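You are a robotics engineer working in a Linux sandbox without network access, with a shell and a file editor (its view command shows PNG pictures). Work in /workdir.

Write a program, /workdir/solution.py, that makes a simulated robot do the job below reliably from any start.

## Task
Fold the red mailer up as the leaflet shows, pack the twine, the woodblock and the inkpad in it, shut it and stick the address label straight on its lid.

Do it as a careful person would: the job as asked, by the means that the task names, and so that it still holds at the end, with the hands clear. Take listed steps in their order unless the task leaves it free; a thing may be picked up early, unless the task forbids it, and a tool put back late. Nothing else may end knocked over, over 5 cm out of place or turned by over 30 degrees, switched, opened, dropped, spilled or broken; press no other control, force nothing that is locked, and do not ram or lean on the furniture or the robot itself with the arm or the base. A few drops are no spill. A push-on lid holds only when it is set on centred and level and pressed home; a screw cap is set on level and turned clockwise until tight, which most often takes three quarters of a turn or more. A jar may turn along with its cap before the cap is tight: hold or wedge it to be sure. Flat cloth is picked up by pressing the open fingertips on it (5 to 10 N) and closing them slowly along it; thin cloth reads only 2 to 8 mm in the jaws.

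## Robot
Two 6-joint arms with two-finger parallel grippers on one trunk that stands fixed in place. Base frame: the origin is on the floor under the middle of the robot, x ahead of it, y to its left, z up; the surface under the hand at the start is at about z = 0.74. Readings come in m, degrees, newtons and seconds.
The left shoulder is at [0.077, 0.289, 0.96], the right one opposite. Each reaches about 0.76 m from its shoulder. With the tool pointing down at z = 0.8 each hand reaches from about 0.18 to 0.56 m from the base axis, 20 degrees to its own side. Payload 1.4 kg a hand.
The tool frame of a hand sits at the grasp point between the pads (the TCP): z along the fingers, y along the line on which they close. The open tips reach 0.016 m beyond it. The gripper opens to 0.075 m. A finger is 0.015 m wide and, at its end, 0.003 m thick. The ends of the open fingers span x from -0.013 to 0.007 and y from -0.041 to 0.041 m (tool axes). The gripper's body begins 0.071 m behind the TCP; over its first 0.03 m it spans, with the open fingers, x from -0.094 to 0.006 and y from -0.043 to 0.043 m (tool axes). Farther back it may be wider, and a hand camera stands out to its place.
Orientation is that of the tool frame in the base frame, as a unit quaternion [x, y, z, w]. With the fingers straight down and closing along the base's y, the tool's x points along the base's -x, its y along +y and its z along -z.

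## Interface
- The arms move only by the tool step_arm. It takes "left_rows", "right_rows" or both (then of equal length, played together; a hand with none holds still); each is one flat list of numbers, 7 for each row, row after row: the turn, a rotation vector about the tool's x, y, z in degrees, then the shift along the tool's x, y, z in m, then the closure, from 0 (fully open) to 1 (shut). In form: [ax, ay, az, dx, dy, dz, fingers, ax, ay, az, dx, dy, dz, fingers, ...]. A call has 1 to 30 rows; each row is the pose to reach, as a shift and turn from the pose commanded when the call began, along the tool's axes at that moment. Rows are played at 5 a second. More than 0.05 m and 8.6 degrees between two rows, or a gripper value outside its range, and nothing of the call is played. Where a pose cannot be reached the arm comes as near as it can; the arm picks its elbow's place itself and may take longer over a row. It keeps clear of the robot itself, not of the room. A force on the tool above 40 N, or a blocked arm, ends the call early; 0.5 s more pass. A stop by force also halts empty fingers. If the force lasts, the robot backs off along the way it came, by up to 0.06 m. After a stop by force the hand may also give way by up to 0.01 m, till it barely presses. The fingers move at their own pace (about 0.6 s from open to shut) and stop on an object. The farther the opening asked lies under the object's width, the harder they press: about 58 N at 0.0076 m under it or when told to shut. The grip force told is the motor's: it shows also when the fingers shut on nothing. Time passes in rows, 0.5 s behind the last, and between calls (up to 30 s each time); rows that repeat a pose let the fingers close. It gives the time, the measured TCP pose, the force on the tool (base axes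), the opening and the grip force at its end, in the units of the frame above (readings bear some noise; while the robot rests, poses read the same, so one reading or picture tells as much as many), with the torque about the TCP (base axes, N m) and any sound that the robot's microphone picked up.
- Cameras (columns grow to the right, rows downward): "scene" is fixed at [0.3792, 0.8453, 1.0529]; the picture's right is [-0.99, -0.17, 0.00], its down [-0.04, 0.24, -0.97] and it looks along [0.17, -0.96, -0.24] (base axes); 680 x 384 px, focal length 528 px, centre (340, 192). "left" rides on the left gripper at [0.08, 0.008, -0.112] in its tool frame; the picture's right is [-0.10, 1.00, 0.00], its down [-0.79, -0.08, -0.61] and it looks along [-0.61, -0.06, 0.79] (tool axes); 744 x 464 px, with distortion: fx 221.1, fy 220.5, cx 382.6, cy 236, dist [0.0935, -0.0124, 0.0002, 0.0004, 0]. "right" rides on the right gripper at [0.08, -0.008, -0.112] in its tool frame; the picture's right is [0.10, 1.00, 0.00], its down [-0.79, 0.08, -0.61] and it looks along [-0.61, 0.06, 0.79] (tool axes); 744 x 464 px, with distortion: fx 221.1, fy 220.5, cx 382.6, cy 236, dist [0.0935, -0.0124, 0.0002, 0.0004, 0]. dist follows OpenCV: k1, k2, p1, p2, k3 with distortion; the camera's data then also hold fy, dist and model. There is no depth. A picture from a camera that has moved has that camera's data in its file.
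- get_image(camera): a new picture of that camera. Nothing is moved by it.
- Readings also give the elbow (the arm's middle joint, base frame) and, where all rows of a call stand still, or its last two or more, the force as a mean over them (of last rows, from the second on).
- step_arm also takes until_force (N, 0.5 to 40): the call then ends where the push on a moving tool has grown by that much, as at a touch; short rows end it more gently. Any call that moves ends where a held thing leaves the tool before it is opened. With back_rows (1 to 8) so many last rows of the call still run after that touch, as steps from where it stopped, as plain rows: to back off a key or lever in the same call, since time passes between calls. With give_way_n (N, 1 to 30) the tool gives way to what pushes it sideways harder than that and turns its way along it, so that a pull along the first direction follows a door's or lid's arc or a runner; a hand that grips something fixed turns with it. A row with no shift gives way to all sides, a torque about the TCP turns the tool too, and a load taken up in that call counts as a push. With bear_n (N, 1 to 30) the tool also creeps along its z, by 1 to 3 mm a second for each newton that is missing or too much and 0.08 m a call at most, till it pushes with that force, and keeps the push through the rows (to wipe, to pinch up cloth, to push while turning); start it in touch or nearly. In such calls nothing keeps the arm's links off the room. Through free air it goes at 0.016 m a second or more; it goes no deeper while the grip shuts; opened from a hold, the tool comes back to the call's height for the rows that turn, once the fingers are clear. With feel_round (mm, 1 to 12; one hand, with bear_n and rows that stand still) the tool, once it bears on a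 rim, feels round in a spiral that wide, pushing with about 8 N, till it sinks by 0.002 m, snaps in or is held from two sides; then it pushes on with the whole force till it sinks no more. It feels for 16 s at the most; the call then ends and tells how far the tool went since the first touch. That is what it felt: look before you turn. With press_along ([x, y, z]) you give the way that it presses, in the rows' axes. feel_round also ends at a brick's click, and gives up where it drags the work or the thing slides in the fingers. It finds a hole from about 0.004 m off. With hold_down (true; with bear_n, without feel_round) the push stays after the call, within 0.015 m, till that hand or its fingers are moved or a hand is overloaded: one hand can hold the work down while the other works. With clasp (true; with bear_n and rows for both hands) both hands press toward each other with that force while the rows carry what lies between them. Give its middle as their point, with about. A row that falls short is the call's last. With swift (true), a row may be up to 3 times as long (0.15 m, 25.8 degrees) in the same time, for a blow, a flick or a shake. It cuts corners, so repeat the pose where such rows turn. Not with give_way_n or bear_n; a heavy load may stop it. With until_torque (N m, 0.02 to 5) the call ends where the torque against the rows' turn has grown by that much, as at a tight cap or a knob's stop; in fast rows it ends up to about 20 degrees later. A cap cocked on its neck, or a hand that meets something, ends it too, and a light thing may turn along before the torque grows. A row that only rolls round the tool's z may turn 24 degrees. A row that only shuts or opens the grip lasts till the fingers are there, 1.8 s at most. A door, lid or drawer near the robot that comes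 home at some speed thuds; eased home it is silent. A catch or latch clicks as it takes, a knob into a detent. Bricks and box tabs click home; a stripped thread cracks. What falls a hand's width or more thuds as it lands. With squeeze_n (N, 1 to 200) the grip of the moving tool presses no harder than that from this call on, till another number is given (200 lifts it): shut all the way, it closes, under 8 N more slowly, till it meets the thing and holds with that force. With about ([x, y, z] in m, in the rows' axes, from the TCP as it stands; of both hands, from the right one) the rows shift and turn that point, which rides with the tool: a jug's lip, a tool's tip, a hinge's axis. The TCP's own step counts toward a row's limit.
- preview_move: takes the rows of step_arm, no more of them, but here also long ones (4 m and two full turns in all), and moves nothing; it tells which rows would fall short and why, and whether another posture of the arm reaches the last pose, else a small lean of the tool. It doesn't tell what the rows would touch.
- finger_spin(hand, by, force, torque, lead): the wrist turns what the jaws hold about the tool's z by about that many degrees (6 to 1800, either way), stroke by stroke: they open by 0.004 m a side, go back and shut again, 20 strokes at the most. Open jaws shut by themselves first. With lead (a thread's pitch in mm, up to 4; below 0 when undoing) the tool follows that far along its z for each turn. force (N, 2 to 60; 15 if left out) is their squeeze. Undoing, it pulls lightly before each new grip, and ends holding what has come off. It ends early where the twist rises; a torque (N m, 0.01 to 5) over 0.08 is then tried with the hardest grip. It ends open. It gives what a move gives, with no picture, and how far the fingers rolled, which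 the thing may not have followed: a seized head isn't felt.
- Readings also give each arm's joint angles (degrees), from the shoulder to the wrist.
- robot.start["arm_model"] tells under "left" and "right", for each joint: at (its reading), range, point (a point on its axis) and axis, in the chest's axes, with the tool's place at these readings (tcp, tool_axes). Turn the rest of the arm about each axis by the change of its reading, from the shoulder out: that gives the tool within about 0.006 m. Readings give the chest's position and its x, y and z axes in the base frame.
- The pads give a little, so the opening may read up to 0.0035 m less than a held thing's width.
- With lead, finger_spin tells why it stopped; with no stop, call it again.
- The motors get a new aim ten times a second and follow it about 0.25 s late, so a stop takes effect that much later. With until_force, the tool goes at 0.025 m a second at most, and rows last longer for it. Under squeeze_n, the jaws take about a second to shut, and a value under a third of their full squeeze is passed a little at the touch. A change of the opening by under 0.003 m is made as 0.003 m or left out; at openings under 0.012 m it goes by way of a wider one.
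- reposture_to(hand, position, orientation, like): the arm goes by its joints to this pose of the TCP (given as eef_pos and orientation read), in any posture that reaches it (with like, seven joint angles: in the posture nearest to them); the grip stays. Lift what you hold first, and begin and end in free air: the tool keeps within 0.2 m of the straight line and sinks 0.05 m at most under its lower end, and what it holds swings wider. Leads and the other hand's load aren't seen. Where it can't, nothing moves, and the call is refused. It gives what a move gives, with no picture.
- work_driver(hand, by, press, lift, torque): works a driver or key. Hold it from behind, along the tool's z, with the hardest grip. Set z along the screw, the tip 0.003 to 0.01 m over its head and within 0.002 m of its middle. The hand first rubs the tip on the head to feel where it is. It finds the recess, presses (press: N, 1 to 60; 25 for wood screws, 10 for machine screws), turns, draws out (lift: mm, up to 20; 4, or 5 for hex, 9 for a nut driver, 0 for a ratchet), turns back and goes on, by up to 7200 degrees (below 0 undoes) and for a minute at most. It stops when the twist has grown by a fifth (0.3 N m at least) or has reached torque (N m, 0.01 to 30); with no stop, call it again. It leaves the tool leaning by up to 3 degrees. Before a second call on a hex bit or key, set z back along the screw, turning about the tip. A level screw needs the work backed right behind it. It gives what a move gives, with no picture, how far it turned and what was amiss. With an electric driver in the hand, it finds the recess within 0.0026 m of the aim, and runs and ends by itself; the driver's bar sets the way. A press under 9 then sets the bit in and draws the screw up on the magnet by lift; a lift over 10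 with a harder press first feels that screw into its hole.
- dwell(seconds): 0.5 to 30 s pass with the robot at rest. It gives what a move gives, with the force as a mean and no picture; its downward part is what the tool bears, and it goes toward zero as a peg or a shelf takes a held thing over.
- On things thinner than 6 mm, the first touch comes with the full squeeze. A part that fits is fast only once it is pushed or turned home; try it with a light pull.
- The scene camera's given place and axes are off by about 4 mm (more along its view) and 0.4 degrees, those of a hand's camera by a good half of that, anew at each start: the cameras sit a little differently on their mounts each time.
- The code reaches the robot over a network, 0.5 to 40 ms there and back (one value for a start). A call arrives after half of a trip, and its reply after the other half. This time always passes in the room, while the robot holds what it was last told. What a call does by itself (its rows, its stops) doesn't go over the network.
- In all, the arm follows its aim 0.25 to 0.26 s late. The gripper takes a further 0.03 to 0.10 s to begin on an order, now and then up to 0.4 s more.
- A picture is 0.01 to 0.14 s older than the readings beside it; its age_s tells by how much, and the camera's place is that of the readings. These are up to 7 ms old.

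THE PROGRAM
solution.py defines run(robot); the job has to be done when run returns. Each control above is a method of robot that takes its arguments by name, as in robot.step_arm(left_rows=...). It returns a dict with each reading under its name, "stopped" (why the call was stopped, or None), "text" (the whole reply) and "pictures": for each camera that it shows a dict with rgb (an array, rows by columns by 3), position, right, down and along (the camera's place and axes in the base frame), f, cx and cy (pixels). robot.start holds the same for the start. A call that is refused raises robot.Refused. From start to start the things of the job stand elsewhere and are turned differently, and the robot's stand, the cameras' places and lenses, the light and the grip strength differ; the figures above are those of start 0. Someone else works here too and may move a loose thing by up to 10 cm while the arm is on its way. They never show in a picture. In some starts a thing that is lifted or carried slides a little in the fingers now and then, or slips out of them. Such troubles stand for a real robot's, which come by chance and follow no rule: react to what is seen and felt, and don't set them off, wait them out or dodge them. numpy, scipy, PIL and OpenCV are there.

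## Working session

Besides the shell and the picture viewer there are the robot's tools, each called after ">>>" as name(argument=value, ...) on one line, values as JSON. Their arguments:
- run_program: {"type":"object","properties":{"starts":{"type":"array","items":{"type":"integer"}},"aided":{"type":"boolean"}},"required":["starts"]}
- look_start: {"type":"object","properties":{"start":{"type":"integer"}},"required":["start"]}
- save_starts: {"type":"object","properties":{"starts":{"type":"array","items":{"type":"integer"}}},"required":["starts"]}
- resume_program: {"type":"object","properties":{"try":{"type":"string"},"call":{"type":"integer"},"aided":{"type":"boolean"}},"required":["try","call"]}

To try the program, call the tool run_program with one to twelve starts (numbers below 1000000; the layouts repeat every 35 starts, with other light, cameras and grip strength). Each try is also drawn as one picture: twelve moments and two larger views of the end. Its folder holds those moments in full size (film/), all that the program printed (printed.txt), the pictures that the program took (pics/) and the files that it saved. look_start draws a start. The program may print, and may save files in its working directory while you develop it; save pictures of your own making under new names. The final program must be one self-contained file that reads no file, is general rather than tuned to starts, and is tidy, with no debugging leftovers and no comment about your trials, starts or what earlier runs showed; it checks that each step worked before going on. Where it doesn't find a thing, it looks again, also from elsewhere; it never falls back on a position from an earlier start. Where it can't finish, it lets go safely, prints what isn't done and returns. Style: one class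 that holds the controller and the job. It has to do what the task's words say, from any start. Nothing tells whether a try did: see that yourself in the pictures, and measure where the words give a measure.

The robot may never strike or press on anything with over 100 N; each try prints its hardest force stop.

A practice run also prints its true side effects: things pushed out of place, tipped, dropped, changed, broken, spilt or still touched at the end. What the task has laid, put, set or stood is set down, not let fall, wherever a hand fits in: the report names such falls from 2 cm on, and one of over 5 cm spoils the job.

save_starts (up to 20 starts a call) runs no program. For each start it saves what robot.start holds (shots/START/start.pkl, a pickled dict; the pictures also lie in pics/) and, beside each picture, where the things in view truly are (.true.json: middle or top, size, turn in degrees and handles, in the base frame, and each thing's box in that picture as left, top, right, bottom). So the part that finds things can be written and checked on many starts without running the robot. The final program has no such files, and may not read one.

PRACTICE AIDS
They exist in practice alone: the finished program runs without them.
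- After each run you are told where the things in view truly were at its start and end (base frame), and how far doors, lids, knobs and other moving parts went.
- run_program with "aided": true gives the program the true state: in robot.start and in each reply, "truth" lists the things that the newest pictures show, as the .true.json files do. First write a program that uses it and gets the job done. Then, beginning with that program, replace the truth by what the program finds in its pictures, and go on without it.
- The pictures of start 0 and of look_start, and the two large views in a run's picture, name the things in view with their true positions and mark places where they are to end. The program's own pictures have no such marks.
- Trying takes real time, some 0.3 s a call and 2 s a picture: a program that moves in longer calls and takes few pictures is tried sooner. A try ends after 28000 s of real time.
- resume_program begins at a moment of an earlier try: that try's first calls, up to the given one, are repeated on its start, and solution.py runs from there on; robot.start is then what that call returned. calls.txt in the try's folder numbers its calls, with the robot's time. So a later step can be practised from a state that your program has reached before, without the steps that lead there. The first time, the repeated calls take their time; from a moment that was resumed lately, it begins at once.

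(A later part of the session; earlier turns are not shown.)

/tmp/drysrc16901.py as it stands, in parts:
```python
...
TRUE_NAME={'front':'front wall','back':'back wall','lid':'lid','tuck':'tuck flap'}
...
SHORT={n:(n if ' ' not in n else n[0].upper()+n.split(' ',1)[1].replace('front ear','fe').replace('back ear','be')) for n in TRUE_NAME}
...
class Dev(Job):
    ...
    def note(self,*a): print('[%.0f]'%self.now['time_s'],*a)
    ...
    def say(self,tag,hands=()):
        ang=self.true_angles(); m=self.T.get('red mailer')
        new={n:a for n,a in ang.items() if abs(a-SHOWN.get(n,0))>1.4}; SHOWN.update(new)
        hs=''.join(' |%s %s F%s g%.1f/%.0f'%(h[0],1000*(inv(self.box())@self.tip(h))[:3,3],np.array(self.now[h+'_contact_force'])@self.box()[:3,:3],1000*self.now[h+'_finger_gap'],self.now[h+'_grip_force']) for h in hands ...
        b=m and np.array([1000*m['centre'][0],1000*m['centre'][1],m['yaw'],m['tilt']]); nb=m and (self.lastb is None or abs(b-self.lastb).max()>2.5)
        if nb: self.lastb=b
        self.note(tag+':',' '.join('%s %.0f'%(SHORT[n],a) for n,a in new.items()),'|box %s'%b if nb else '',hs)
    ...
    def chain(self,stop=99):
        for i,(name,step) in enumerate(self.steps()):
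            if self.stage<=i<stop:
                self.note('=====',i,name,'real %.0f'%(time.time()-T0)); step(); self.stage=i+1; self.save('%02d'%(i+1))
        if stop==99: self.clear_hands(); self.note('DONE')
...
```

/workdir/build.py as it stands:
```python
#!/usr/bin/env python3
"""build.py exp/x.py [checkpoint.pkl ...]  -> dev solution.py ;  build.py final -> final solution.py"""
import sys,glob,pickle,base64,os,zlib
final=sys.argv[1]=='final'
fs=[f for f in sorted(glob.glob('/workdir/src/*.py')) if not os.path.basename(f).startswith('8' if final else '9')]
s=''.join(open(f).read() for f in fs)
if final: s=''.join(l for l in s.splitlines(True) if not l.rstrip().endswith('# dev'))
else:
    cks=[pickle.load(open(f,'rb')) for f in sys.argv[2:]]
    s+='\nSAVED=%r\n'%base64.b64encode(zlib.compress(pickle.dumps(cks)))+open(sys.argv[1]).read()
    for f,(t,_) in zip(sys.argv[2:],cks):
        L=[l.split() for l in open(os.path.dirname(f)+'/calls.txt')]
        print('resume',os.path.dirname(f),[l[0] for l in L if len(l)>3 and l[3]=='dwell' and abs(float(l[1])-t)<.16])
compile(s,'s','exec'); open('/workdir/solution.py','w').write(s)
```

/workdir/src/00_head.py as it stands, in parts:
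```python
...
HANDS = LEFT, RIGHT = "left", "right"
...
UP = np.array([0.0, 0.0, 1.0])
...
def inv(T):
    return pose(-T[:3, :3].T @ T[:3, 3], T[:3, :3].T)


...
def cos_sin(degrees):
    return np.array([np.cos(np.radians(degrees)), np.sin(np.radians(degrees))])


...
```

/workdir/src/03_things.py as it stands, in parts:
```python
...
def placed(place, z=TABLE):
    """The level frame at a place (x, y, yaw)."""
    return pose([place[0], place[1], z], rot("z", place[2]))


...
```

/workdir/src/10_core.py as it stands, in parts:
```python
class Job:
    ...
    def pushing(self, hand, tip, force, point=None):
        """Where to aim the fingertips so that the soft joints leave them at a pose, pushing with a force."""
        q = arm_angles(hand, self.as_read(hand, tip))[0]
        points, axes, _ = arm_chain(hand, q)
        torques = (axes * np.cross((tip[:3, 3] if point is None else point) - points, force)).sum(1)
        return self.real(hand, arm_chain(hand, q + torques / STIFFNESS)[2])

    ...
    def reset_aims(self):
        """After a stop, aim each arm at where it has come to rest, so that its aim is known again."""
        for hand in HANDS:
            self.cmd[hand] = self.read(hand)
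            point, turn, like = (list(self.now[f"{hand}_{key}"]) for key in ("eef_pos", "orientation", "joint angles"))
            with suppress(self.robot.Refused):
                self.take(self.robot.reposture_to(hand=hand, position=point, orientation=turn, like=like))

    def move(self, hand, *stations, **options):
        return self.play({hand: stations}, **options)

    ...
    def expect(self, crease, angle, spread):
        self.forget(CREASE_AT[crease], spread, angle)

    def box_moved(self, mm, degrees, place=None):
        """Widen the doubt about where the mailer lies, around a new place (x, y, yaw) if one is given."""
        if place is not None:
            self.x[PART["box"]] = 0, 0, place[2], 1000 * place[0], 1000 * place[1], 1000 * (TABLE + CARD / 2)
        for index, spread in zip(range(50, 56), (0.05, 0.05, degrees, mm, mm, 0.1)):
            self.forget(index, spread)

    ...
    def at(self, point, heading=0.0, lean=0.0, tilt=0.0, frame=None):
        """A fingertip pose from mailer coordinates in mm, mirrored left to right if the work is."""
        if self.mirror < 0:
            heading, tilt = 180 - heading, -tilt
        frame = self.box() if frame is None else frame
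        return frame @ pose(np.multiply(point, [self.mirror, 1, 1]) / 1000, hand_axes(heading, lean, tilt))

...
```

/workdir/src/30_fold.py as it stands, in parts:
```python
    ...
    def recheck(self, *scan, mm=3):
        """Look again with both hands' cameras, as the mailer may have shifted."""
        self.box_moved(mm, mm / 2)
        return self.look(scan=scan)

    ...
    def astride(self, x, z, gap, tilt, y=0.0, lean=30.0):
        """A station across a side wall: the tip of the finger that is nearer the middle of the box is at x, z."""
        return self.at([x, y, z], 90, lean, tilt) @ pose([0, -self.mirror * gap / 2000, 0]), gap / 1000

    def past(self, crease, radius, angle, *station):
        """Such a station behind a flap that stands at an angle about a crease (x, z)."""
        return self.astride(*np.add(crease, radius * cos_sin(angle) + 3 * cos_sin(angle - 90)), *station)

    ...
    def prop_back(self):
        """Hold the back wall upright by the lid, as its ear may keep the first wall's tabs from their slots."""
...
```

View /tmp/a.png

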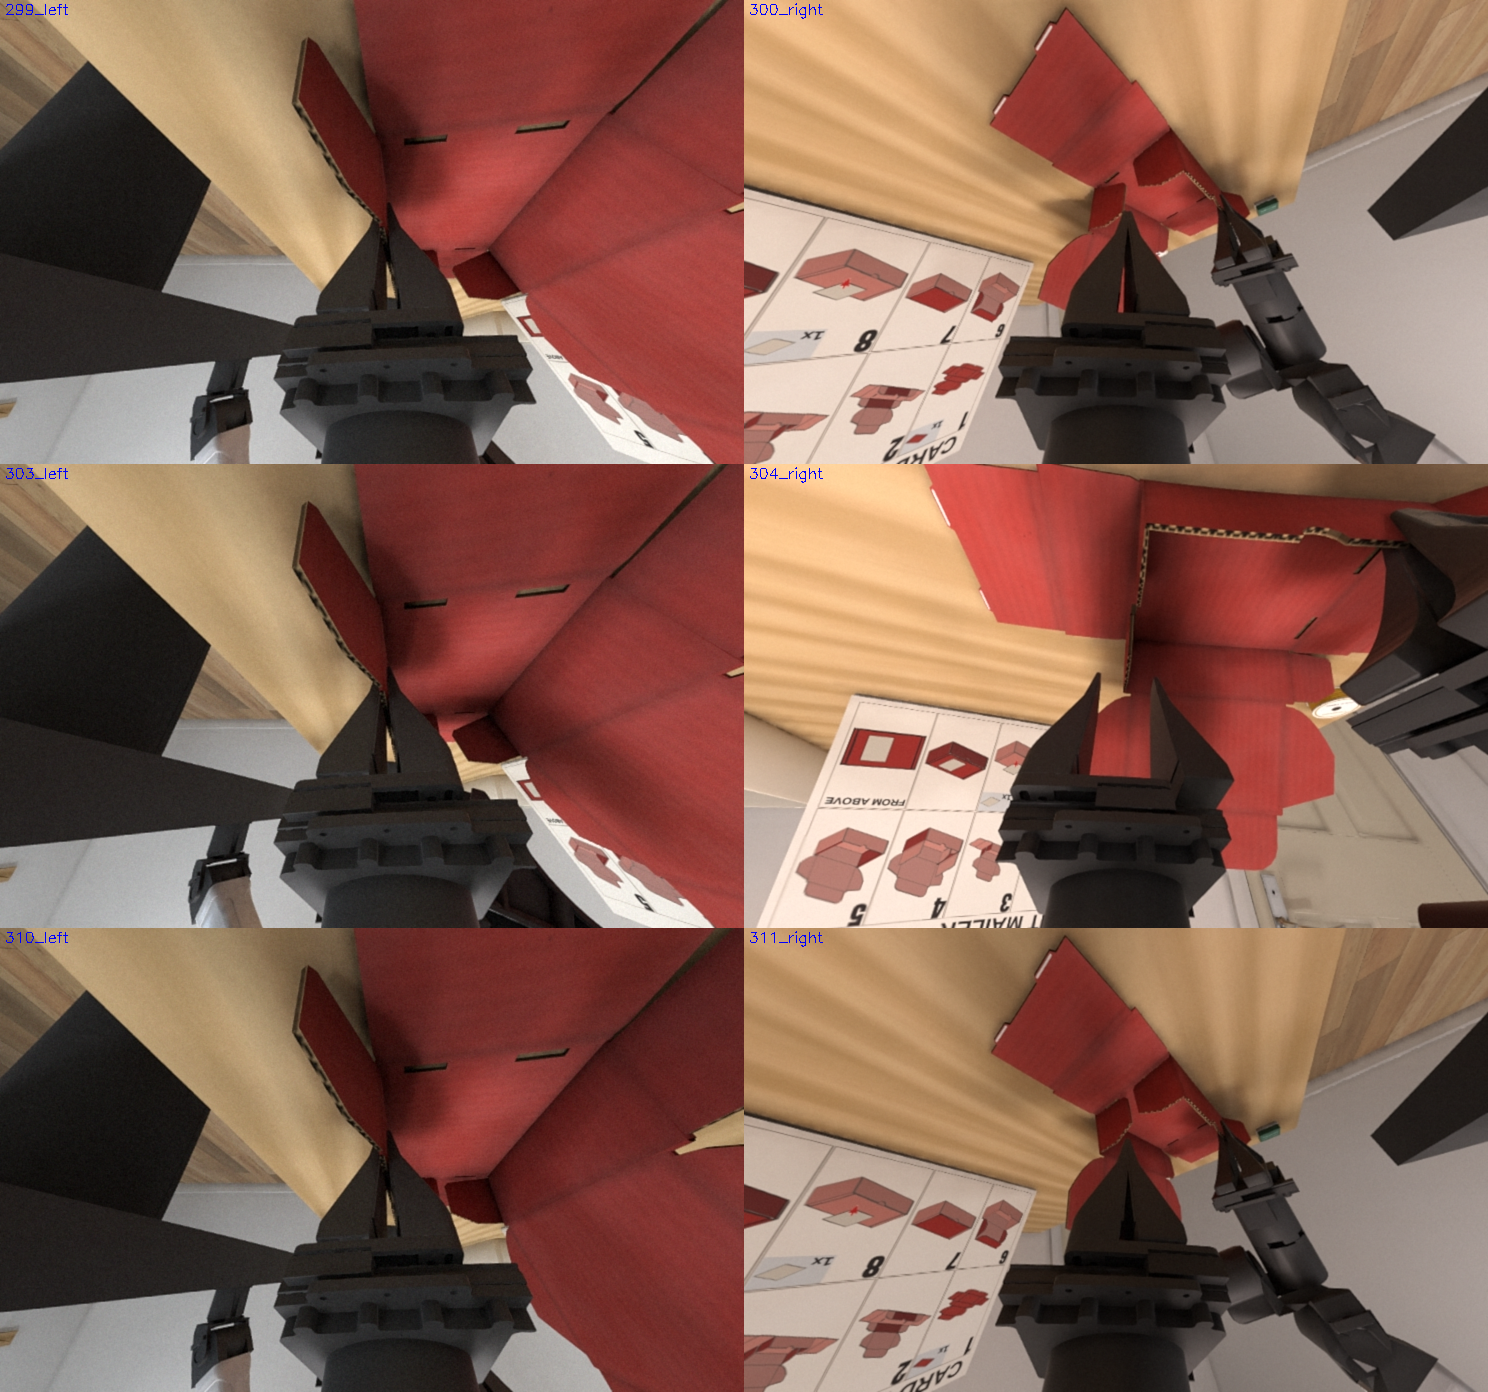

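View /tmp/b.png

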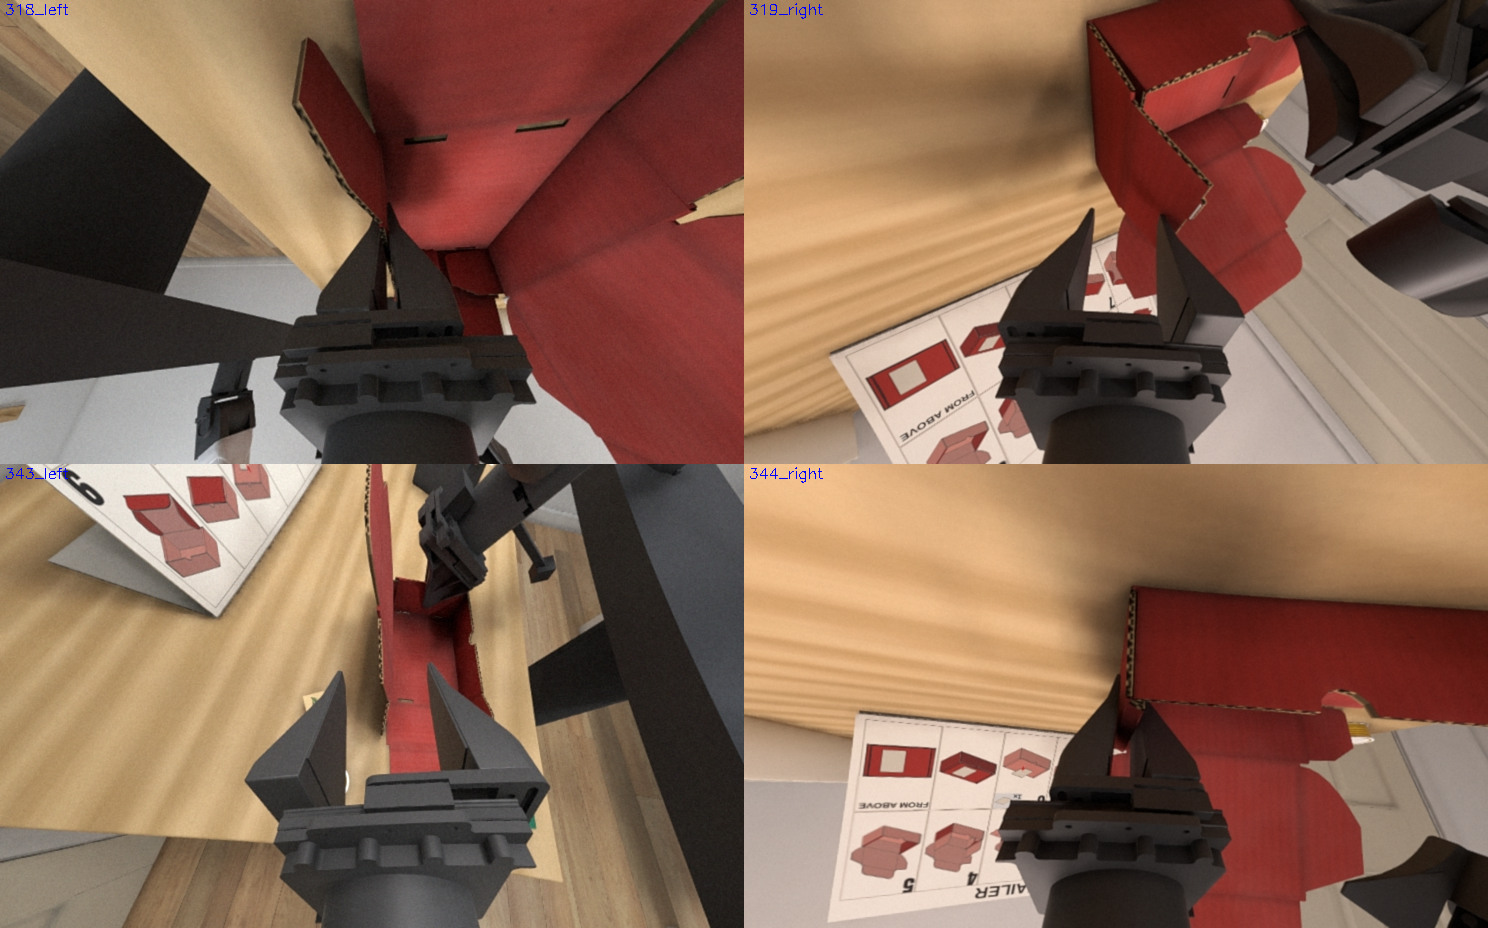

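```bash
cd /workdir && python3 -c "
import cv2,numpy as np
R='runs/118_start701/'
def c(f,x0,y0,w,h,s):
    im=cv2.imread(R+f); print(im.shape); return cv2.resize(cv2.convertScaleAbs(im[y0:y0+h,x0:x0+w],alpha=1.7),(700,600),interpolation=cv2.INTER_CUBIC)
a=c('pics/343_left.png',340,30,175,150,4); b=c('pics/344_right.png',300,110,233,200,3)
im=cv2.imread(R+'film/11_538s.png'); print(im.shape)
d=c('film/11_538s.png',240,160,140,120,4); e=c('film/10_473s.png',240,160,140,120,4)
cv2.imwrite('/tmp/a.png',np.vstack([np.hstack([a,b]),np.hstack([e,d])]))
"
```

```text
(464, 744, 3)
(464, 744, 3)
(400, 640, 3)
(400, 640, 3)
(400, 640, 3)
```

View /tmp/a.png

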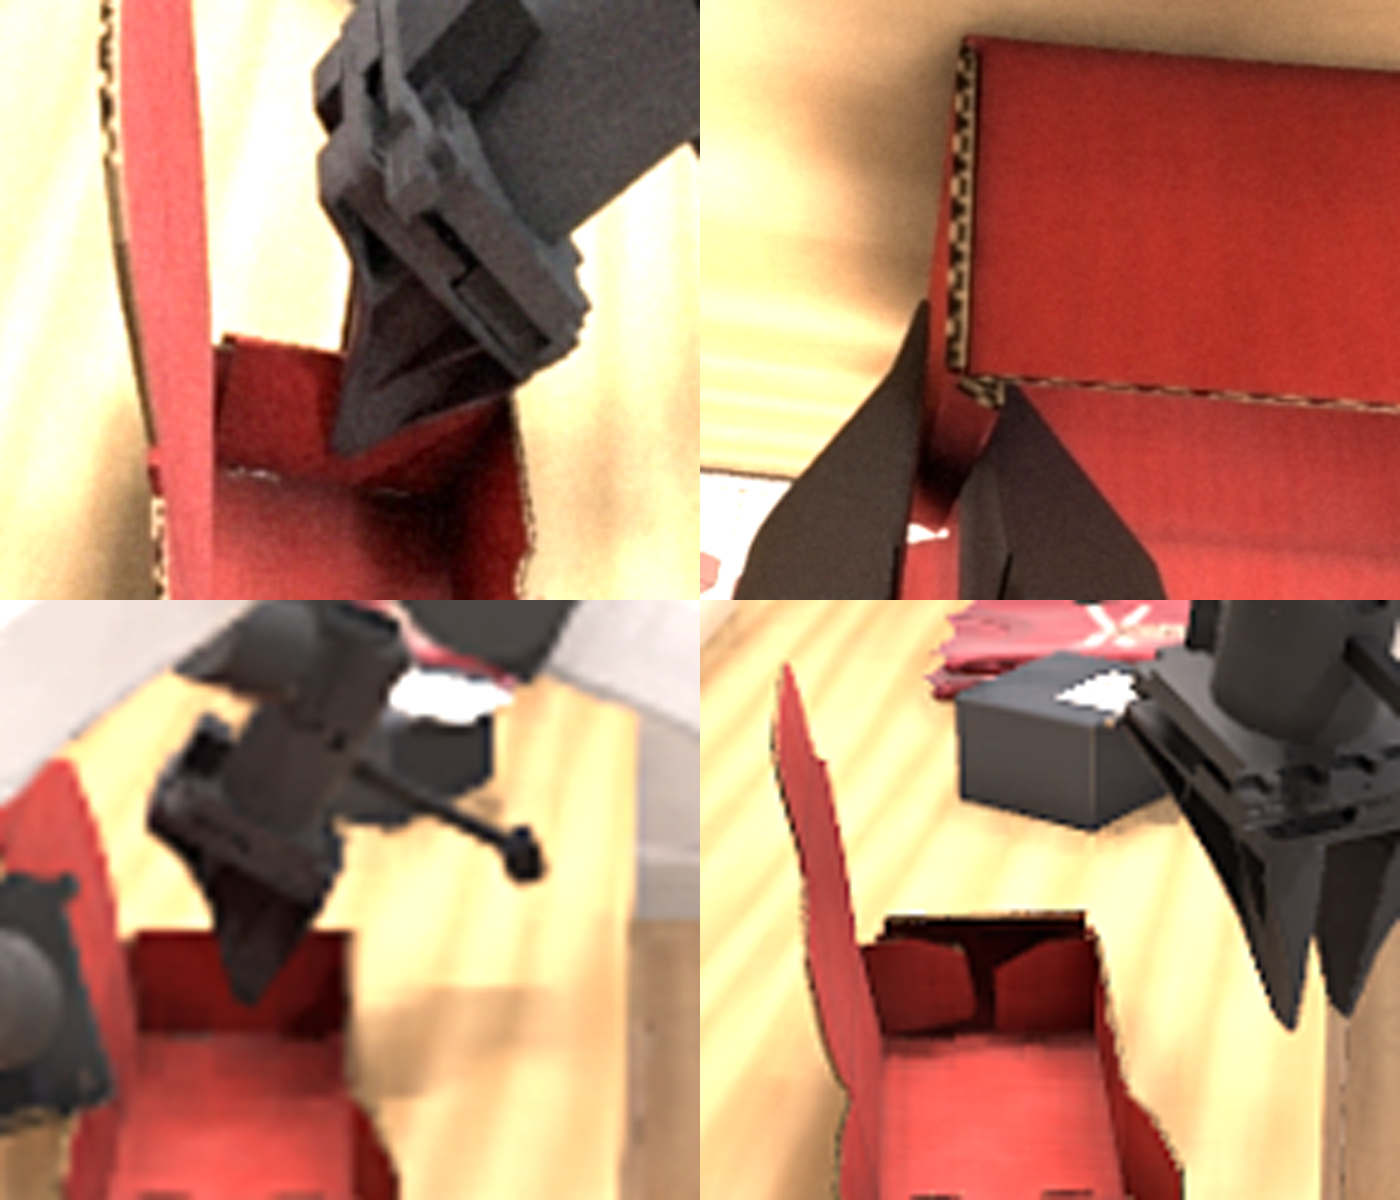

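```bash
cd /workdir && cat > exp/to6.py <<'E'
def experiment(j):
    j.seated=bool(j.seated); j.chain(6)
E
cat exp/seat2.py; python3 build.py exp/to6.py; cat src/01_model.py | sed -n 1,75p
```

```text
def experiment(self):
    self.seat(RIGHT); self.stage=6; self.chain(7)
CARD = 0.003


def mailer_panels():
    """The flat blank in mm (x to the right, y toward the lid): parent, a point on the crease, its axis, outline."""
    def both(half):
        return half + [(-x, y) for x, y in half[::-1]]

    ear = [(85, 59), (135, 60), (137.1, 63), (137.1, 96.5), (112.5, 110.4), (85, 112.2)]
    panels = {
        "base": (None, (0, 0), (1, 0), both([(88, -56.5), (88, 56.5)])),
        "front": ("base", (0, -56.5), (-1, 0), both([(85, -114), (85, -56.5)])),
        "back": ("base", (0, 56.5), (1, 0), both([(85, 56.5), (85, 114)])),
        "lid": ("back", (0, 114), (1, 0), both([(77, 114), (77, 224)])),
        "tuck": ("lid", (0, 224), (1, 0), both([(72, 224), (72, 255), (69.5, 265), (62, 272.3), (52, 275)])),
    }
    sided = {
        "front ear": ("front", 84.8, [(x, -y) for x, y in ear[::-1]]),
        "back ear": ("back", 84.8, ear),
        "outer": ("base", 88.2, [(88, -57.8), (146.2, -57.8), (146.2, 57.8), (88, 57.8)]),
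        "top": ("{} outer", 146.2, [(146.2, -53.5), (153, -53.5), (153, 53.5), (146.2, 53.5)]),
        "inner": ("{} top", 153, [(153, -53.5), (209, -50.5), (209, 50.5), (153, 53.5)]),
        "wing": ("lid", 77, [(77, 116.5), (90, 121), (100, 128.2), (110, 139.2), (118, 150.5), (125.9, 164.5),
                             (125.9, 200.5), (77, 217.5)]),
    }
    for side, s in (("left", -1), ("right", 1)):
        for name, (parent, x, outline) in sided.items():
            panels[f"{side} {name}"] = (parent.format(side), (s * x, 0), (0, -s),
                                        [(s * u, v) for u, v in outline[::s]])
    return {name: (parent, np.array([*at, 0]) / 1000, np.array([*axis, 0.0]), np.array(outline) / 1000)
            for name, (parent, at, axis, outline) in panels.items()}


PANELS = mailer_panels()
CREASES = list(PANELS)[1:]


def lineage(name):
    """A panel and the panels that carry it, without the base."""
    return [] if name == "base" else [name] + lineage(PANELS[name][0])


def panel_frames(box, angles):
    """For each panel, the pose that takes flat blank coordinates to the room."""
    frames = {"base": box}
    for name in CREASES:
        parent, at, axis, _ = PANELS[name]
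        R = rot(axis, angles.get(name, 0.0))
        frames[name] = frames[parent] @ pose(at - R @ at, R)
    return frames


def outline_normals(outline):
    step = np.roll(outline, -1, 0) - outline
    return unit(np.c_[step[:, 1], -step[:, 0]])


def beyond_outline(outline, points):
    """How far plane points lie outside a convex outline (below 0: inside)."""
    normals = outline_normals(outline)
    return (points[..., :2] @ normals.T - (outline * normals).sum(1)).max(-1)


def panel_gap(balls, name, frame):
    local = apply(inv(frame), balls[..., :3])
    return np.hypot(beyond_outline(PANELS[name][3], local).clip(0), local[..., 2]) - balls[..., 3] - CARD / 2


def blank_gap(box, points):
    """How far points lie outside the flat blank, seen from above."""
    local = apply(inv(box), points)
    return np.min([beyond_outline(panel[3], local) for panel in PANELS.values()], axis=0)


def edge_samples(spacing=0.005):
```

>>> run_program(starts=[701], aided=true)

```text
start 701: the program ran to its end; ended at 431 s after 296 calls; force stops 0; side effects: kit box front is still touched; picture: runs/119_start701/film.png
truly, at the start (base frame, m): red mailer middle [0.52, -0.024, 0.741], turned 70.0 degrees; twine middle [0.355, 0.202, 0.749], turned -174.0 degrees; red mailer inside top [0.516, -0.023, 0.743], turned 70.0 degrees; woodblock middle [0.506, 0.26, 0.749], turned 132.0 degrees; inkpad middle [0.313, 0.294, 0.749], turned 155.0 degrees; address label middle [0.379, -0.312, 0.815], turned -119.0 degrees; red mailer right lid wing middle [0.394, 0.127, 0.741], turned to 0.0 degrees (shut 90.0, open 0.0); red mailer tuck flap middle [0.286, 0.061, 0.741], turned to -0.0 degrees (shut 90.0, open 0.0); red mailer right back ear middle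 [0.479, 0.108, 0.741], turned to 0.0 degrees (shut 90.0, open 0.0); red mailer lid middle [0.361, 0.034, 0.741], turned to -0.0 degrees (shut 90.0, open 0.0); red mailer left lid wing middle [0.327, -0.058, 0.741], turned to 0.0 degrees (shut 90.0, open 0.0); red mailer back wall middle [0.44, 0.005, 0.741], turned to -0.0 degrees (shut 90.0, open 0.0); red mailer left back ear middle [0.404, -0.098, 0.741], turned to 0.0 degrees (shut 90.0, open 0.0); red mailer right wall top middle [0.571, 0.117, 0.741], turned to 0.0 degrees (shut 90.0, open 0.0); red mailer right outer wall middle [0.56, 0.087, 0.741], turned to -0.0 degrees (shut 90.0, open 0.0); red mailer right inner wall middle [0.582, 0.147, 0.741], turned to 0.0 degrees (shut 90.0, open 0.0)
truly, at the end (base frame, m): red mailer middle [0.443, 0.118, 0.742], turned -85.0 degrees; twine middle [0.54, 0.337, 0.749], turned -55.0 degrees; red mailer inside top [0.447, 0.118, 0.743], turned -85.0 degrees; woodblock middle [0.568, 0.253, 0.749], turned 119.0 degrees; inkpad middle [0.31, 0.332, 0.749], turned 179.0 degrees; address label middle [0.379, -0.312, 0.815], turned -119.0 degrees; red mailer right wall top middle [0.451, 0.033, 0.8], turned to 81.8 degrees (shut 90.0, open 0.0); red mailer left front ear middle [0.369, 0.22, 0.769], turned to -17.6 degrees (shut 90.0, open 0.0); red mailer front wall middle [0.387, 0.112, 0.77], turned to 90.4 degrees (shut 90.0, open 0.0); red mailer right inner wall middle [0.451, 0.037, 0.772], turned to 97.4 degrees (shut 90.0, open 0.0); red mailer right outer wall middle [0.452, 0.03, 0.771], turned to 89.6 degrees (shut 90.0, open 0.0); red mailer right back ear middle [0.484, 0.036, 0.77], turned to 89.5 degrees (shut 90.0, open 0.0); red mailer right lid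 wing middle [0.526, 0.027, 0.853], turned to -0.5 degrees (shut 90.0, open 0.0); red mailer left outer wall middle [0.432, 0.235, 0.742], turned to 0.8 degrees (shut 90.0, open 0.0); red mailer left wall top middle [0.429, 0.267, 0.742], turned to 0.2 degrees (shut 90.0, open 0.0); red mailer lid middle [0.517, 0.125, 0.852], turned to -13.9 degrees (shut 90.0, open 0.0)
truly, parts that move: red mailer right lid wing turns from 90 (shut) to 0 (open) degrees: 0 at the start, -2.8 to 0.3 on the way, -0.5 at the end; red mailer tuck flap turns from 90 (shut) to 0 (open) degrees: -0 at the start, -20.3 to 32.9 on the way, -0.8 at the end; red mailer right back ear turns from 90 (shut) to 0 (open) degrees: 0 at the start, -39.7 to 161.9 on the way, 89.5 at the end; red mailer lid turns from 90 (shut) to 0 (open) degrees: -0 at the start, -35 to 9.9 on the way, -13.9 at the end; red mailer left lid wing turns from 90 (shut) to 0 (open) degrees: 0 at the start, 0 to 0.1 on the way, 0.1 at the end; red mailer back wall turns from 90 (shut) to 0 (open) degrees: -0 at the start, -0.1 to 151.5 on the way, 87.9 at the end; red mailer left back ear turns from 90 (shut) to 0 (open) degrees: 0 at the start, -39.7 to 0.2 on the way, -16.3 at the end; red mailer right wall top turns from 90 (shut) to 0 (open) degrees: 0 at the start, -0.1 to 98.9 on the way, 81.8 at the end
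```

```bash
cd /workdir && sed -n '/===== 5/,$p' runs/119_start701/log.txt | cut -c1-170; cat > exp/r701.py <<'E'
def full(j,tag):
    m=j.TT['red mailer']; B=inv(placed([*m['centre'][:2],m['yaw']]))
    A={n:j.TT['red mailer '+t] for n,t in TRUE_NAME.items() if 'red mailer '+t in j.T and ('right' in n and 'wing' not in n or n in('front','back'))}
    j.note(tag,'tilt',m['tilt'],' '.join('%s %.1f'%(SHORT[n],a['now']) for n,a in A.items()),'clicks',j.clicks)
def setup(j):
    j.seated=False; j.clicks=0; j.mirror=1; j.stage=5
    full(j,'begin'); j.say('begin',HANDS)
    j.gap={LEFT:0,RIGHT:j.now['right_finger_gap']}
    j.reset_aims(); m=j.TT['red mailer']
    j.box_moved(3,1,[*m['centre'][:2],m['yaw']])
    for n,t in TRUE_NAME.items():
        if 'red mailer '+t in j.TT: j.expect(n,j.TT['red mailer '+t]['now'],1)
    j.recheck(); j.say('looked',HANDS)
def experiment(j):
    setup(j)
    j.move(LEFT, j.pushing(LEFT, j.at([-50, -56.5, 23], 0, 27), -9 * UP), None)
    for k in range(3):
        j.move(RIGHT, (j.at([85, 0, 18], 90, 30), 0.0082), None, None, speed=0.04); j.say('sq',HANDS); full(j,'   ')
        j.move(RIGHT, j.at([85, 0, 6], 90, 30), None, speed=0.04); j.say('st',HANDS); full(j,'   ')
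        j.move(RIGHT, (None, 0.014), None, j.at([85, 0, 22], 90, 30), speed=0.06); full(j,'  op')
        if j.clicks>1: break
E
python3 build.py exp/r701.py runs/119_start701/ck_06.pkl
```

```text
[324] ===== 5 fold the right side real 371
[341] grip: front 92 back 85 lid -15 Lfe -18 Lbe -17 Rfe -18   |l [-50 -57 25] F[-1 3 1] g2.2/54
[361] ear: front 90 back 70 Rbe 162 |box [443 118 -85 0]  |r [54 52 24] F[3 -2 1] g0.0/38
[366]  look#97 fold_ear<fold_side<fol err [-5 2 0] back 71/71 Rbe 92/90
[378] ear: Rfe 164 Rbe 90   |r [51 -40 30] F[4 -2 1] g0.0/38
[382]  look#99 fold_ear<fold_side<fol err [-5 1 0] front 90/90 Rfe 93/92
[390] grip: Rfe 92   |r [85 30 32] F[-2 3 -0] g2.1/54
[392] upright: back 92   |r [84 18 20] F[-3 4 7] g2.1/53
[397]  look#103 straighten_back<fold_s err [-5 1 0] back 86/86
[402] tipped: back 86 Louter 7 |box [443 118 -85 7] 
[405] under: Louter 1 Router 12 Rtop 8 Rinner 8 |box [443 118 -85 0]  |r [194 -26 28] F[2 0 -1] g0.0/40
[407] r90: Router 83 Rtop 6 Rinner 6   |r [112 -1 93] F[2 -4 1] g44.7/0
[407] rather [0 -6261]
[409] r180: Router 90 Rtop 77 Rinner 12   |r [67 2 56] F[2 -1 2] g56.8/0
[414] r246: Rtop 99 Rinner 53   |r [75 5 25] F[-1 0 4] g27.7/1
[415] squeezed: Rfe 90 Rtop 69 Rinner 111   |r [84 5 25] F[-2 2 8] g8.5/36
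[418] squeezed: Rtop 72 Rinner 108   |r [85 3 23] F[0 -2 8] g9.2/10
   !![420] heard: click, click seat<fold_side<fold_ri
[420] stroked: back 88 Rtop 82 Rinner 98   |r [85 5 16] F[1 -4 15] g9.2/11
[429] holding:    |r [84 -3 55] F[0 -1 22] g0.0/38
[431] END real 601: front 90 lid -14 Lfe -18 Rfe 90 Rbe 90 Router 90 Rtop 82 Rinner 97  
  rel twi [-210 116 9] 30 t0 woo [-124 136 9] -156 t0 ink [-225 -114 9] -96 t0 add [423 -101 75] -34 t0
resume runs/119_start701 ['293']
```

>>> resume_program(try="118_start701", call=301, aided=true)

```text
start 701: the program ran to its end; ended at 473 s after 17 calls; force stops 1, the hardest at 40 N; side effects: kit box front is still touched; kit box right side is still touched; kit box right inner is still touched; picture: runs/120_start701/film.png
truly, at the start (base frame, m): red mailer middle [0.52, -0.024, 0.741], turned 70.0 degrees; twine middle [0.355, 0.202, 0.749], turned -174.0 degrees; red mailer inside top [0.516, -0.023, 0.743], turned 70.0 degrees; woodblock middle [0.506, 0.26, 0.749], turned 132.0 degrees; inkpad middle [0.313, 0.294, 0.749], turned 155.0 degrees; address label middle [0.379, -0.312, 0.815], turned -119.0 degrees; red mailer right lid wing middle [0.394, 0.127, 0.741], turned to 0.0 degrees (shut 90.0, open 0.0); red mailer tuck flap middle [0.286, 0.061, 0.741], turned to -0.0 degrees (shut 90.0, open 0.0); red mailer right back ear middle [0.479, 0.108, 0.741], turned to 0.0 degrees (shut 90.0, open 0.0); red mailer lid middle [0.361, 0.034, 0.741], turned to -0.0 degrees (shut 90.0, open 0.0); red mailer left lid wing middle [0.327, -0.058, 0.741], turned to 0.0 degrees (shut 90.0, open 0.0); red mailer back wall middle [0.44, 0.005, 0.741], turned to -0.0 degrees (shut 90.0,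 open 0.0); red mailer left back ear middle [0.404, -0.098, 0.741], turned to 0.0 degrees (shut 90.0, open 0.0); red mailer right wall top middle [0.571, 0.117, 0.741], turned to 0.0 degrees (shut 90.0, open 0.0); red mailer right outer wall middle [0.56, 0.087, 0.741], turned to -0.0 degrees (shut 90.0, open 0.0); red mailer right inner wall middle [0.582, 0.147, 0.741], turned to 0.0 degrees (shut 90.0, open 0.0)
truly, at the end (base frame, m): red mailer middle [0.436, 0.127, 0.742], turned -83.0 degrees; twine middle [0.54, 0.337, 0.749], turned -55.0 degrees; red mailer inside top [0.44, 0.128, 0.744], turned -83.0 degrees; woodblock middle [0.568, 0.254, 0.749], turned 118.0 degrees; inkpad middle [0.306, 0.333, 0.749], turned -179.0 degrees; address label middle [0.379, -0.312, 0.815], turned -119.0 degrees; red mailer right inner wall middle [0.445, 0.049, 0.775], turned to 114.3 degrees (shut 90.0, open 0.0); red mailer right outer wall middle [0.446, 0.04, 0.771], turned to 89.9 degrees (shut 90.0, open 0.0); red mailer right wall top middle [0.445, 0.042, 0.802], turned to 59.2 degrees (shut 90.0, open 0.0); red mailer right front ear middle [0.415, 0.039, 0.769], turned to 89.5 degrees (shut 90.0, open 0.0); red mailer right back ear middle [0.48, 0.047, 0.773], turned to 89.6 degrees (shut 90.0, open 0.0); red mailer left front ear middle [0.358, 0.227, 0.769], turned to -22.4 degrees (shut 90.0, open 0.0); red mailer front wall middle [0.38, 0.121, 0.77], turned to 90.6 degrees (shut 90.0, open 0.0); red mailer left outer wall middle [0.423, 0.244, 0.742], turned to 0.9 degrees (shut 90.0, open 0.0); red mailer back wall middle [0.495, 0.134, 0.772], turned to 83.4 degrees (shut 90.0, open 0.0); red mailer left wall top middle [0.419, 0.276, 0.743], turned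 to 0.1 degrees (shut 90.0, open 0.0)
truly, parts that move: red mailer right lid wing turns from 90 (shut) to 0 (open) degrees: 0 at the start, 0 to 0.3 on the way, -0 at the end; red mailer tuck flap turns from 90 (shut) to 0 (open) degrees: -0 at the start, -19.5 to 32.1 on the way, 1.1 at the end; red mailer right back ear turns from 90 (shut) to 0 (open) degrees: 0 at the start, -28.4 to 158.2 on the way, 89.6 at the end; red mailer lid turns from 90 (shut) to 0 (open) degrees: -0 at the start, -29.9 to 9.9 on the way, -11.3 at the end; red mailer left lid wing turns from 90 (shut) to 0 (open) degrees: 0 at the start, 0 to 0.1 on the way, 0.1 at the end; red mailer back wall turns from 90 (shut) to 0 (open) degrees: -0 at the start, -0.1 to 148.6 on the way, 83.4 at the end; red mailer left back ear turns from 90 (shut) to 0 (open) degrees: 0 at the start, -11 to 0.2 on the way, -9.5 at the end; red mailer right wall top turns from 90 (shut) to 0 (open) degrees: 0 at the start, -0.1 to 68.5 on the way, 59.2 at the end
```

```bash
cd /workdir; cat runs/120*/log.txt | cut -c1-220
```

```text
[456] begin tilt 0 front 90.4 Rfe 89.5 Rbe 89.5 Router 89.6 Rtop 81.8 Rinner 97.4 clicks 0
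[456] begin: front 90 Lfe -18 Rfe 90 Rbe 90 Router 90 Rtop 82 Rinner 97   |l [-58 -63 23] F[-2 -1 17] g2.2/54 |r [74 -0 15] F[3 -4 12] g9.0/9
[457] looked: back 84 Lfe -22 Rtop 63 Rinner 117 |box [436 128 -83 0]  |l [-49 -56 24] F[-1 0 7] g2.2/54 |r [85 3 16] F[2 -4 3] g9.0/8
[460] sq:    |l [-51 -57 23] F[-0 0 16] g2.2/54 |r [85 2 18] F[2 -2 0] g9.0/9
[460]     tilt 1 front 90.9 back 84.0 Rfe 89.9 Rbe 89.9 Router 90.4 Rtop 61.7 Rinner 118.0 clicks 0
[461] st:    |l [-51 -57 23] F[1 -1 14] g2.2/55 |r [85 2 14] F[2 -3 12] g9.0/8
[461]     tilt 0 front 90.1 back 84.0 Rfe 89.9 Rbe 89.9 Router 90.4 Rtop 61.8 Rinner 117.9 clicks 0
[464]   op tilt 1 front 90.8 back 83.7 Rfe 89.5 Rbe 89.6 Router 89.9 Rtop 58.7 Rinner 114.2 clicks 0
[465] sq: Rtop 61 Rinner 119   |l [-51 -57 23] F[0 -0 14] g2.2/54 |r [84 0 21] F[1 -2 3] g8.5/23
[465]     tilt 1 front 90.9 back 83.6 Rfe 89.9 Rbe 90.0 Router 90.4 Rtop 60.9 Rinner 118.7 clicks 0
[466] st:    |l [-51 -56 23] F[1 0 13] g2.2/54 |r [85 1 18] F[4 -8 18] g8.5/23
[466]     tilt 0 front 90.4 back 83.6 Rfe 89.9 Rbe 90.0 Router 90.4 Rtop 61.1 Rinner 118.5 clicks 0
[468]   op tilt 0 front 90.4 back 83.6 Rfe 89.5 Rbe 89.6 Router 89.9 Rtop 59.2 Rinner 114.3 clicks 0
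[470] sq:    |l [-50 -57 23] F[-0 -0 13] g2.2/54 |r [85 2 19] F[-3 2 3] g8.5/27
[470]     tilt 0 front 90.3 back 83.5 Rfe 89.9 Rbe 89.9 Router 90.4 Rtop 61.3 Rinner 118.3 clicks 0
[471] st:    |l [-50 -57 23] F[-1 0 15] g2.2/54 |r [85 1 17] F[5 -7 17] g8.5/26
[471]     tilt 0 front 90.3 back 83.5 Rfe 89.9 Rbe 89.9 Router 90.4 Rtop 61.4 Rinner 118.2 clicks 0
[473]   op tilt 0 front 90.6 back 83.4 Rfe 89.5 Rbe 89.6 Router 89.9 Rtop 59.2 Rinner 114.3 clicks 0
[473] END real 34: front 91 back 83 Lfe -22 Rfe 90 Rbe 90 Router 90 Rtop 59 Rinner 114  
  rel twi [-196 129 9] 28 t0 woo [-110 146 9] -159 t0 ink [-220 -104 9] -96 t0 add [429 -110 75] -36 t0
```

```bash
cd /workdir && python3 - <<'E'
import glob,re
rows=[]
for f in glob.glob('runs/*/log.txt'):
    n=int(f.split('/')[1].split('_')[0])
    if n<85: continue
    st={};rec=None
    for l in open(f):
        m=re.match(r'\[\d+\] (\w+):(.*)',l)
        if '=====' in l and rec: rows.append(rec); rec=None
        if not m: continue
        st.update({a:int(b) for a,b in re.findall(r'(\w+) (-?\d+)',m[2].split('|')[0])})
        if m[1]=='r90' and '|r' in l: rec=dict(f=f.split('/')[1],back=st.get('back'),front=st.get('front'),n=0)
        if rec and m[1] in('r180','r246'): rec[m[1]]=(st.get('Rtop'),st.get('Rinner'),st.get('back'))
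        if rec and m[1]=='squeezed': rec['n']+=1
        if rec and m[1]=='propped': rec['prop']=1
    if rec: rows.append(rec)
for r in sorted(rows,key=lambda r:r['back'] or 0): print(*r.values())
E
cat >> exp/r701.py <<'E'
def experiment(j):
    setup(j)
    j.prop_back(); full(j,'prop')
    j.move(RIGHT, (j.at([85, 0, 18], 90, 30), 0.0082), None, None, speed=0.04); j.say('sq',HANDS); full(j,'   ')
    for angle, tilt in ((246,-1),(228, -1),(210, 1),(195, 7)):
        gap = 8.5 - 43 * cos_sin(angle)[0] - 3 * cos_sin(angle)[1]
        j.move(RIGHT, j.past((81.5, 58), 43, angle, gap, tilt), speed=0.08); full(j,'un%d'%angle)
    j.move(RIGHT, j.past((88, 58), 49, 180, 56, 14), speed=0.08); full(j,'un180')
    for st in ((76,68,26,35),(78,59,24,35),(78,55,24,35),(78,50,24,35),(76,68,26,35)):
        j.move(RIGHT, j.astride(*st), None, speed=0.06); j.say('top',[RIGHT]); full(j,'   ')
    j.move(RIGHT, j.past((88, 58), 49, 180, 56, 14), speed=0.08); full(j,'un180')
    for angle, tilt in ((195, 7), (210, 1), (228, -1), (246, -1)):
        gap = 8.5 - 43 * cos_sin(angle)[0] - 3 * cos_sin(angle)[1]
        j.move(RIGHT, j.past((81.5, 58), 43, angle, gap, tilt), speed=0.05); full(j,'r%d'%angle)
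    for k in range(4):
        j.move(RIGHT, (j.at([85, 0, 18], 90, 30), 0.0082), None, None, speed=0.04); j.say('sq',HANDS); full(j,'   ')
        j.move(RIGHT, j.at([85, 0, 6], 90, 30), None, speed=0.04); j.say('st',HANDS); full(j,'   ')
        j.move(RIGHT, (None, 0.014), None, j.at([85, 0, 22], 90, 30), speed=0.06); full(j,'  op')
        if j.clicks>1: break
E
python3 build.py exp/r701.py runs/119_start701/ck_06.pkl
```

```text
090_start166 81 92 10 (56, 32, 81) (78, 73, 82)
092_start166 81 92 0 (54, 34, 81) (81, 73, 83)
086_start129 81 90 10 (51, 21, 49) (37, 48, 51)
085_start117 82 90 2 (66, 24, 82) (89, 64, 84)
090_start143 82 90 1 (68, 21, 82) (90, 63, 84)
090_start147 82 90 3 (65, 24, 82) (87, 66, 84)
086_start126 82 90 1 (68, 21, 82) (95, 58, 85)
090_start156 82 90 4 (65, 26, 82) (91, 63, 84)
090_start122 82 90 1 (64, 25, 82) (88, 65, 84)
086_start128 82 90 1 (65, 24, 82) (89, 65, 84)
086_start127 82 90 2 (66, 24, 82) (88, 65, 84)
090_start151 82 90 2 (71, 20, 82) (90, 65, 84)
085_start110 82 90 1 (66, 25, 82) (89, 66, 84)
085_start120 83 91 2 (74, 13, 83) (97, 54, 86)
085_start118 83 90 1 (73, 16, 83) (93, 57, 85)
090_start168 83 90 1 (75, 13, 83) (97, 54, 86)
086_start173 83 90 2 (78, 13, 83) (95, 58, 85)
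085_start107 83 90 6 (72, 16, 83) (92, 59, 85)
086_start131 83 90 2 (75, 12, 83) (98, 54, 86)
086_start114 84 90 2 (77, 12, 84) (97, 54, 86)
109_start498 86 90 2 (78, 12, 86) (99, 54, 86)
119_start701 86 90 2 (77, 12, 86) (99, 53, 86)
085_start113 86 90 1 (73, 15, 86) (99, 52, 86)
104_start427 86 90 2 (74, 12, 86) (99, 53, 86)
098_start352 87 90 2 (74, 12, 87) (99, 52, 87)
090_start158 87 90 2 (77, 12, 87) (99, 53, 87)
109_start523 87 90 2 (79, 12, 87) (99, 56, 87)
086_start122 88 90 4 (78, 12, 88) (99, 54, 88)
090_start160 88 90 2 (74, 12, 88) (99, 50, 88)
090_start114 88 90 1 (77, 12, 88) (99, 54, 88)
085_start106 88 90 1 (76, 12, 88) (99, 52, 88)
090_start129 88 90 4 (74, 12, 88) (99, 50, 88)
085_start114 88 90 2 (78, 12, 88) (99, 51, 88)
086_start138 88 90 1 (78, 12, 88) (99, 54, 88)
085_start105 88 90 1 (78, 12, 88) (99, 52, 88)
085_start119 88 90 2 (77, 12, 88) (99, 54, 88)
085_start111 89 90 2 (76, 12, 89) (99, 56, 89)
090_start165 89 90 2 (77, 12, 89) (99, 50, 89)
086_start121 90 91 1 (76, 12, 90) (99, 53, 90)
resume runs/119_start701 ['293']
```

>>> resume_program(try="118_start701", call=301, aided=true)

```text
start 701: the program ran to its end; ended at 512 s after 43 calls; force stops 0; side effects: kit box lid is still touched; kit box left dust is still touched; kit box right side is still touched; kit box right inner is still touched; picture: runs/121_start701/film.png
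truly, at the start (base frame, m): red mailer middle [0.52, -0.024, 0.741], turned 70.0 degrees; twine middle [0.355, 0.202, 0.749], turned -174.0 degrees; red mailer inside top [0.516, -0.023, 0.743], turned 70.0 degrees; woodblock middle [0.506, 0.26, 0.749], turned 132.0 degrees; inkpad middle [0.313, 0.294, 0.749], turned 155.0 degrees; address label middle [0.379, -0.312, 0.815], turned -119.0 degrees; red mailer right lid wing middle [0.394, 0.127, 0.741], turned to 0.0 degrees (shut 90.0, open 0.0); red mailer tuck flap middle [0.286, 0.061, 0.741], turned to -0.0 degrees (shut 90.0, open 0.0); red mailer right back ear middle [0.479, 0.108, 0.741], turned to 0.0 degrees (shut 90.0, open 0.0); red mailer lid middle [0.361, 0.034, 0.741], turned to -0.0 degrees (shut 90.0, open 0.0); red mailer left lid wing middle [0.327, -0.058, 0.741], turned to 0.0 degrees (shut 90.0, open 0.0); red mailer back wall middle [0.44, 0.005, 0.741], turned to -0.0 degrees (shut 90.0, open 0.0); red mailer left back ear middle [0.404, -0.098, 0.741], turned to 0.0 degrees (shut 90.0, open 0.0); red mailer right wall top middle [0.571, 0.117, 0.741], turned to 0.0 degrees (shut 90.0, open 0.0); red mailer right outer wall middle [0.56, 0.087, 0.741], turned to -0.0 degrees (shut 90.0, open 0.0); red mailer right inner wall middle [0.582, 0.147, 0.741], turned to 0.0 degrees (shut 90.0, open 0.0)
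truly, at the end (base frame, m): red mailer middle [0.434, 0.128, 0.742], turned -83.0 degrees; twine middle [0.54, 0.337, 0.749], turned -55.0 degrees; red mailer inside top [0.438, 0.129, 0.743], turned -83.0 degrees; woodblock middle [0.568, 0.254, 0.749], turned 118.0 degrees; inkpad middle [0.306, 0.333, 0.749], turned -179.0 degrees; address label middle [0.379, -0.312, 0.815], turned -119.0 degrees; red mailer right inner wall middle [0.444, 0.049, 0.775], turned to 116.0 degrees (shut 90.0, open 0.0); red mailer right outer wall middle [0.445, 0.04, 0.771], turned to 90.0 degrees (shut 90.0, open 0.0); red mailer right wall top middle [0.444, 0.044, 0.801], turned to 58.2 degrees (shut 90.0, open 0.0); red mailer right front ear middle [0.413, 0.04, 0.769], turned to 89.7 degrees (shut 90.0, open 0.0); red mailer left lid wing middle [0.483, 0.233, 0.855], turned to 0.0 degrees (shut 90.0, open 0.0); red mailer lid middle [0.494, 0.135, 0.854], turned to -7.7 degrees (shut 90.0, open 0.0); red mailer tuck flap middle [0.503, 0.137, 0.934], turned to 0.9 degrees (shut 90.0, open 0.0); red mailer front wall middle [0.378, 0.121, 0.77], turned to 90.5 degrees (shut 90.0, open 0.0); red mailer back wall middle [0.489, 0.135, 0.771], turned to 91.5 degrees (shut 90.0, open 0.0); red mailer right lid wing middle [0.507, 0.038, 0.855], turned to -1.0 degrees (shut 90.0, open 0.0)
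truly, parts that move: red mailer right lid wing turns from 90 (shut) to 0 (open) degrees: 0 at the start, -1 to 0 on the way, -1 at the end; red mailer tuck flap turns from 90 (shut) to 0 (open) degrees: -0 at the start, -0 to 0.9 on the way, 0.9 at the end; red mailer right back ear turns from 90 (shut) to 0 (open) degrees: 0 at the start, 0 to 90.1 on the way, 89.7 at the end; red mailer lid turns from 90 (shut) to 0 (open) degrees: -0 at the start, -11.5 to -0 on the way, -7.7 at the end; red mailer left lid wing turns from 90 (shut) to 0 (open) degrees: 0 at the start, -0.2 to 0.2 on the way, 0 at the end; red mailer back wall turns from 90 (shut) to 0 (open) degrees: -0 at the start, -0 to 91.6 on the way, 91.5 at the end; red mailer left back ear turns from 90 (shut) to 0 (open) degrees: 0 at the start, -9.5 to 0 on the way, -9.5 at the end; red mailer right wall top turns from 90 (shut) to 0 (open) degrees: 0 at the start, 0 to 62.9 on the way, 58.2 at the end
```

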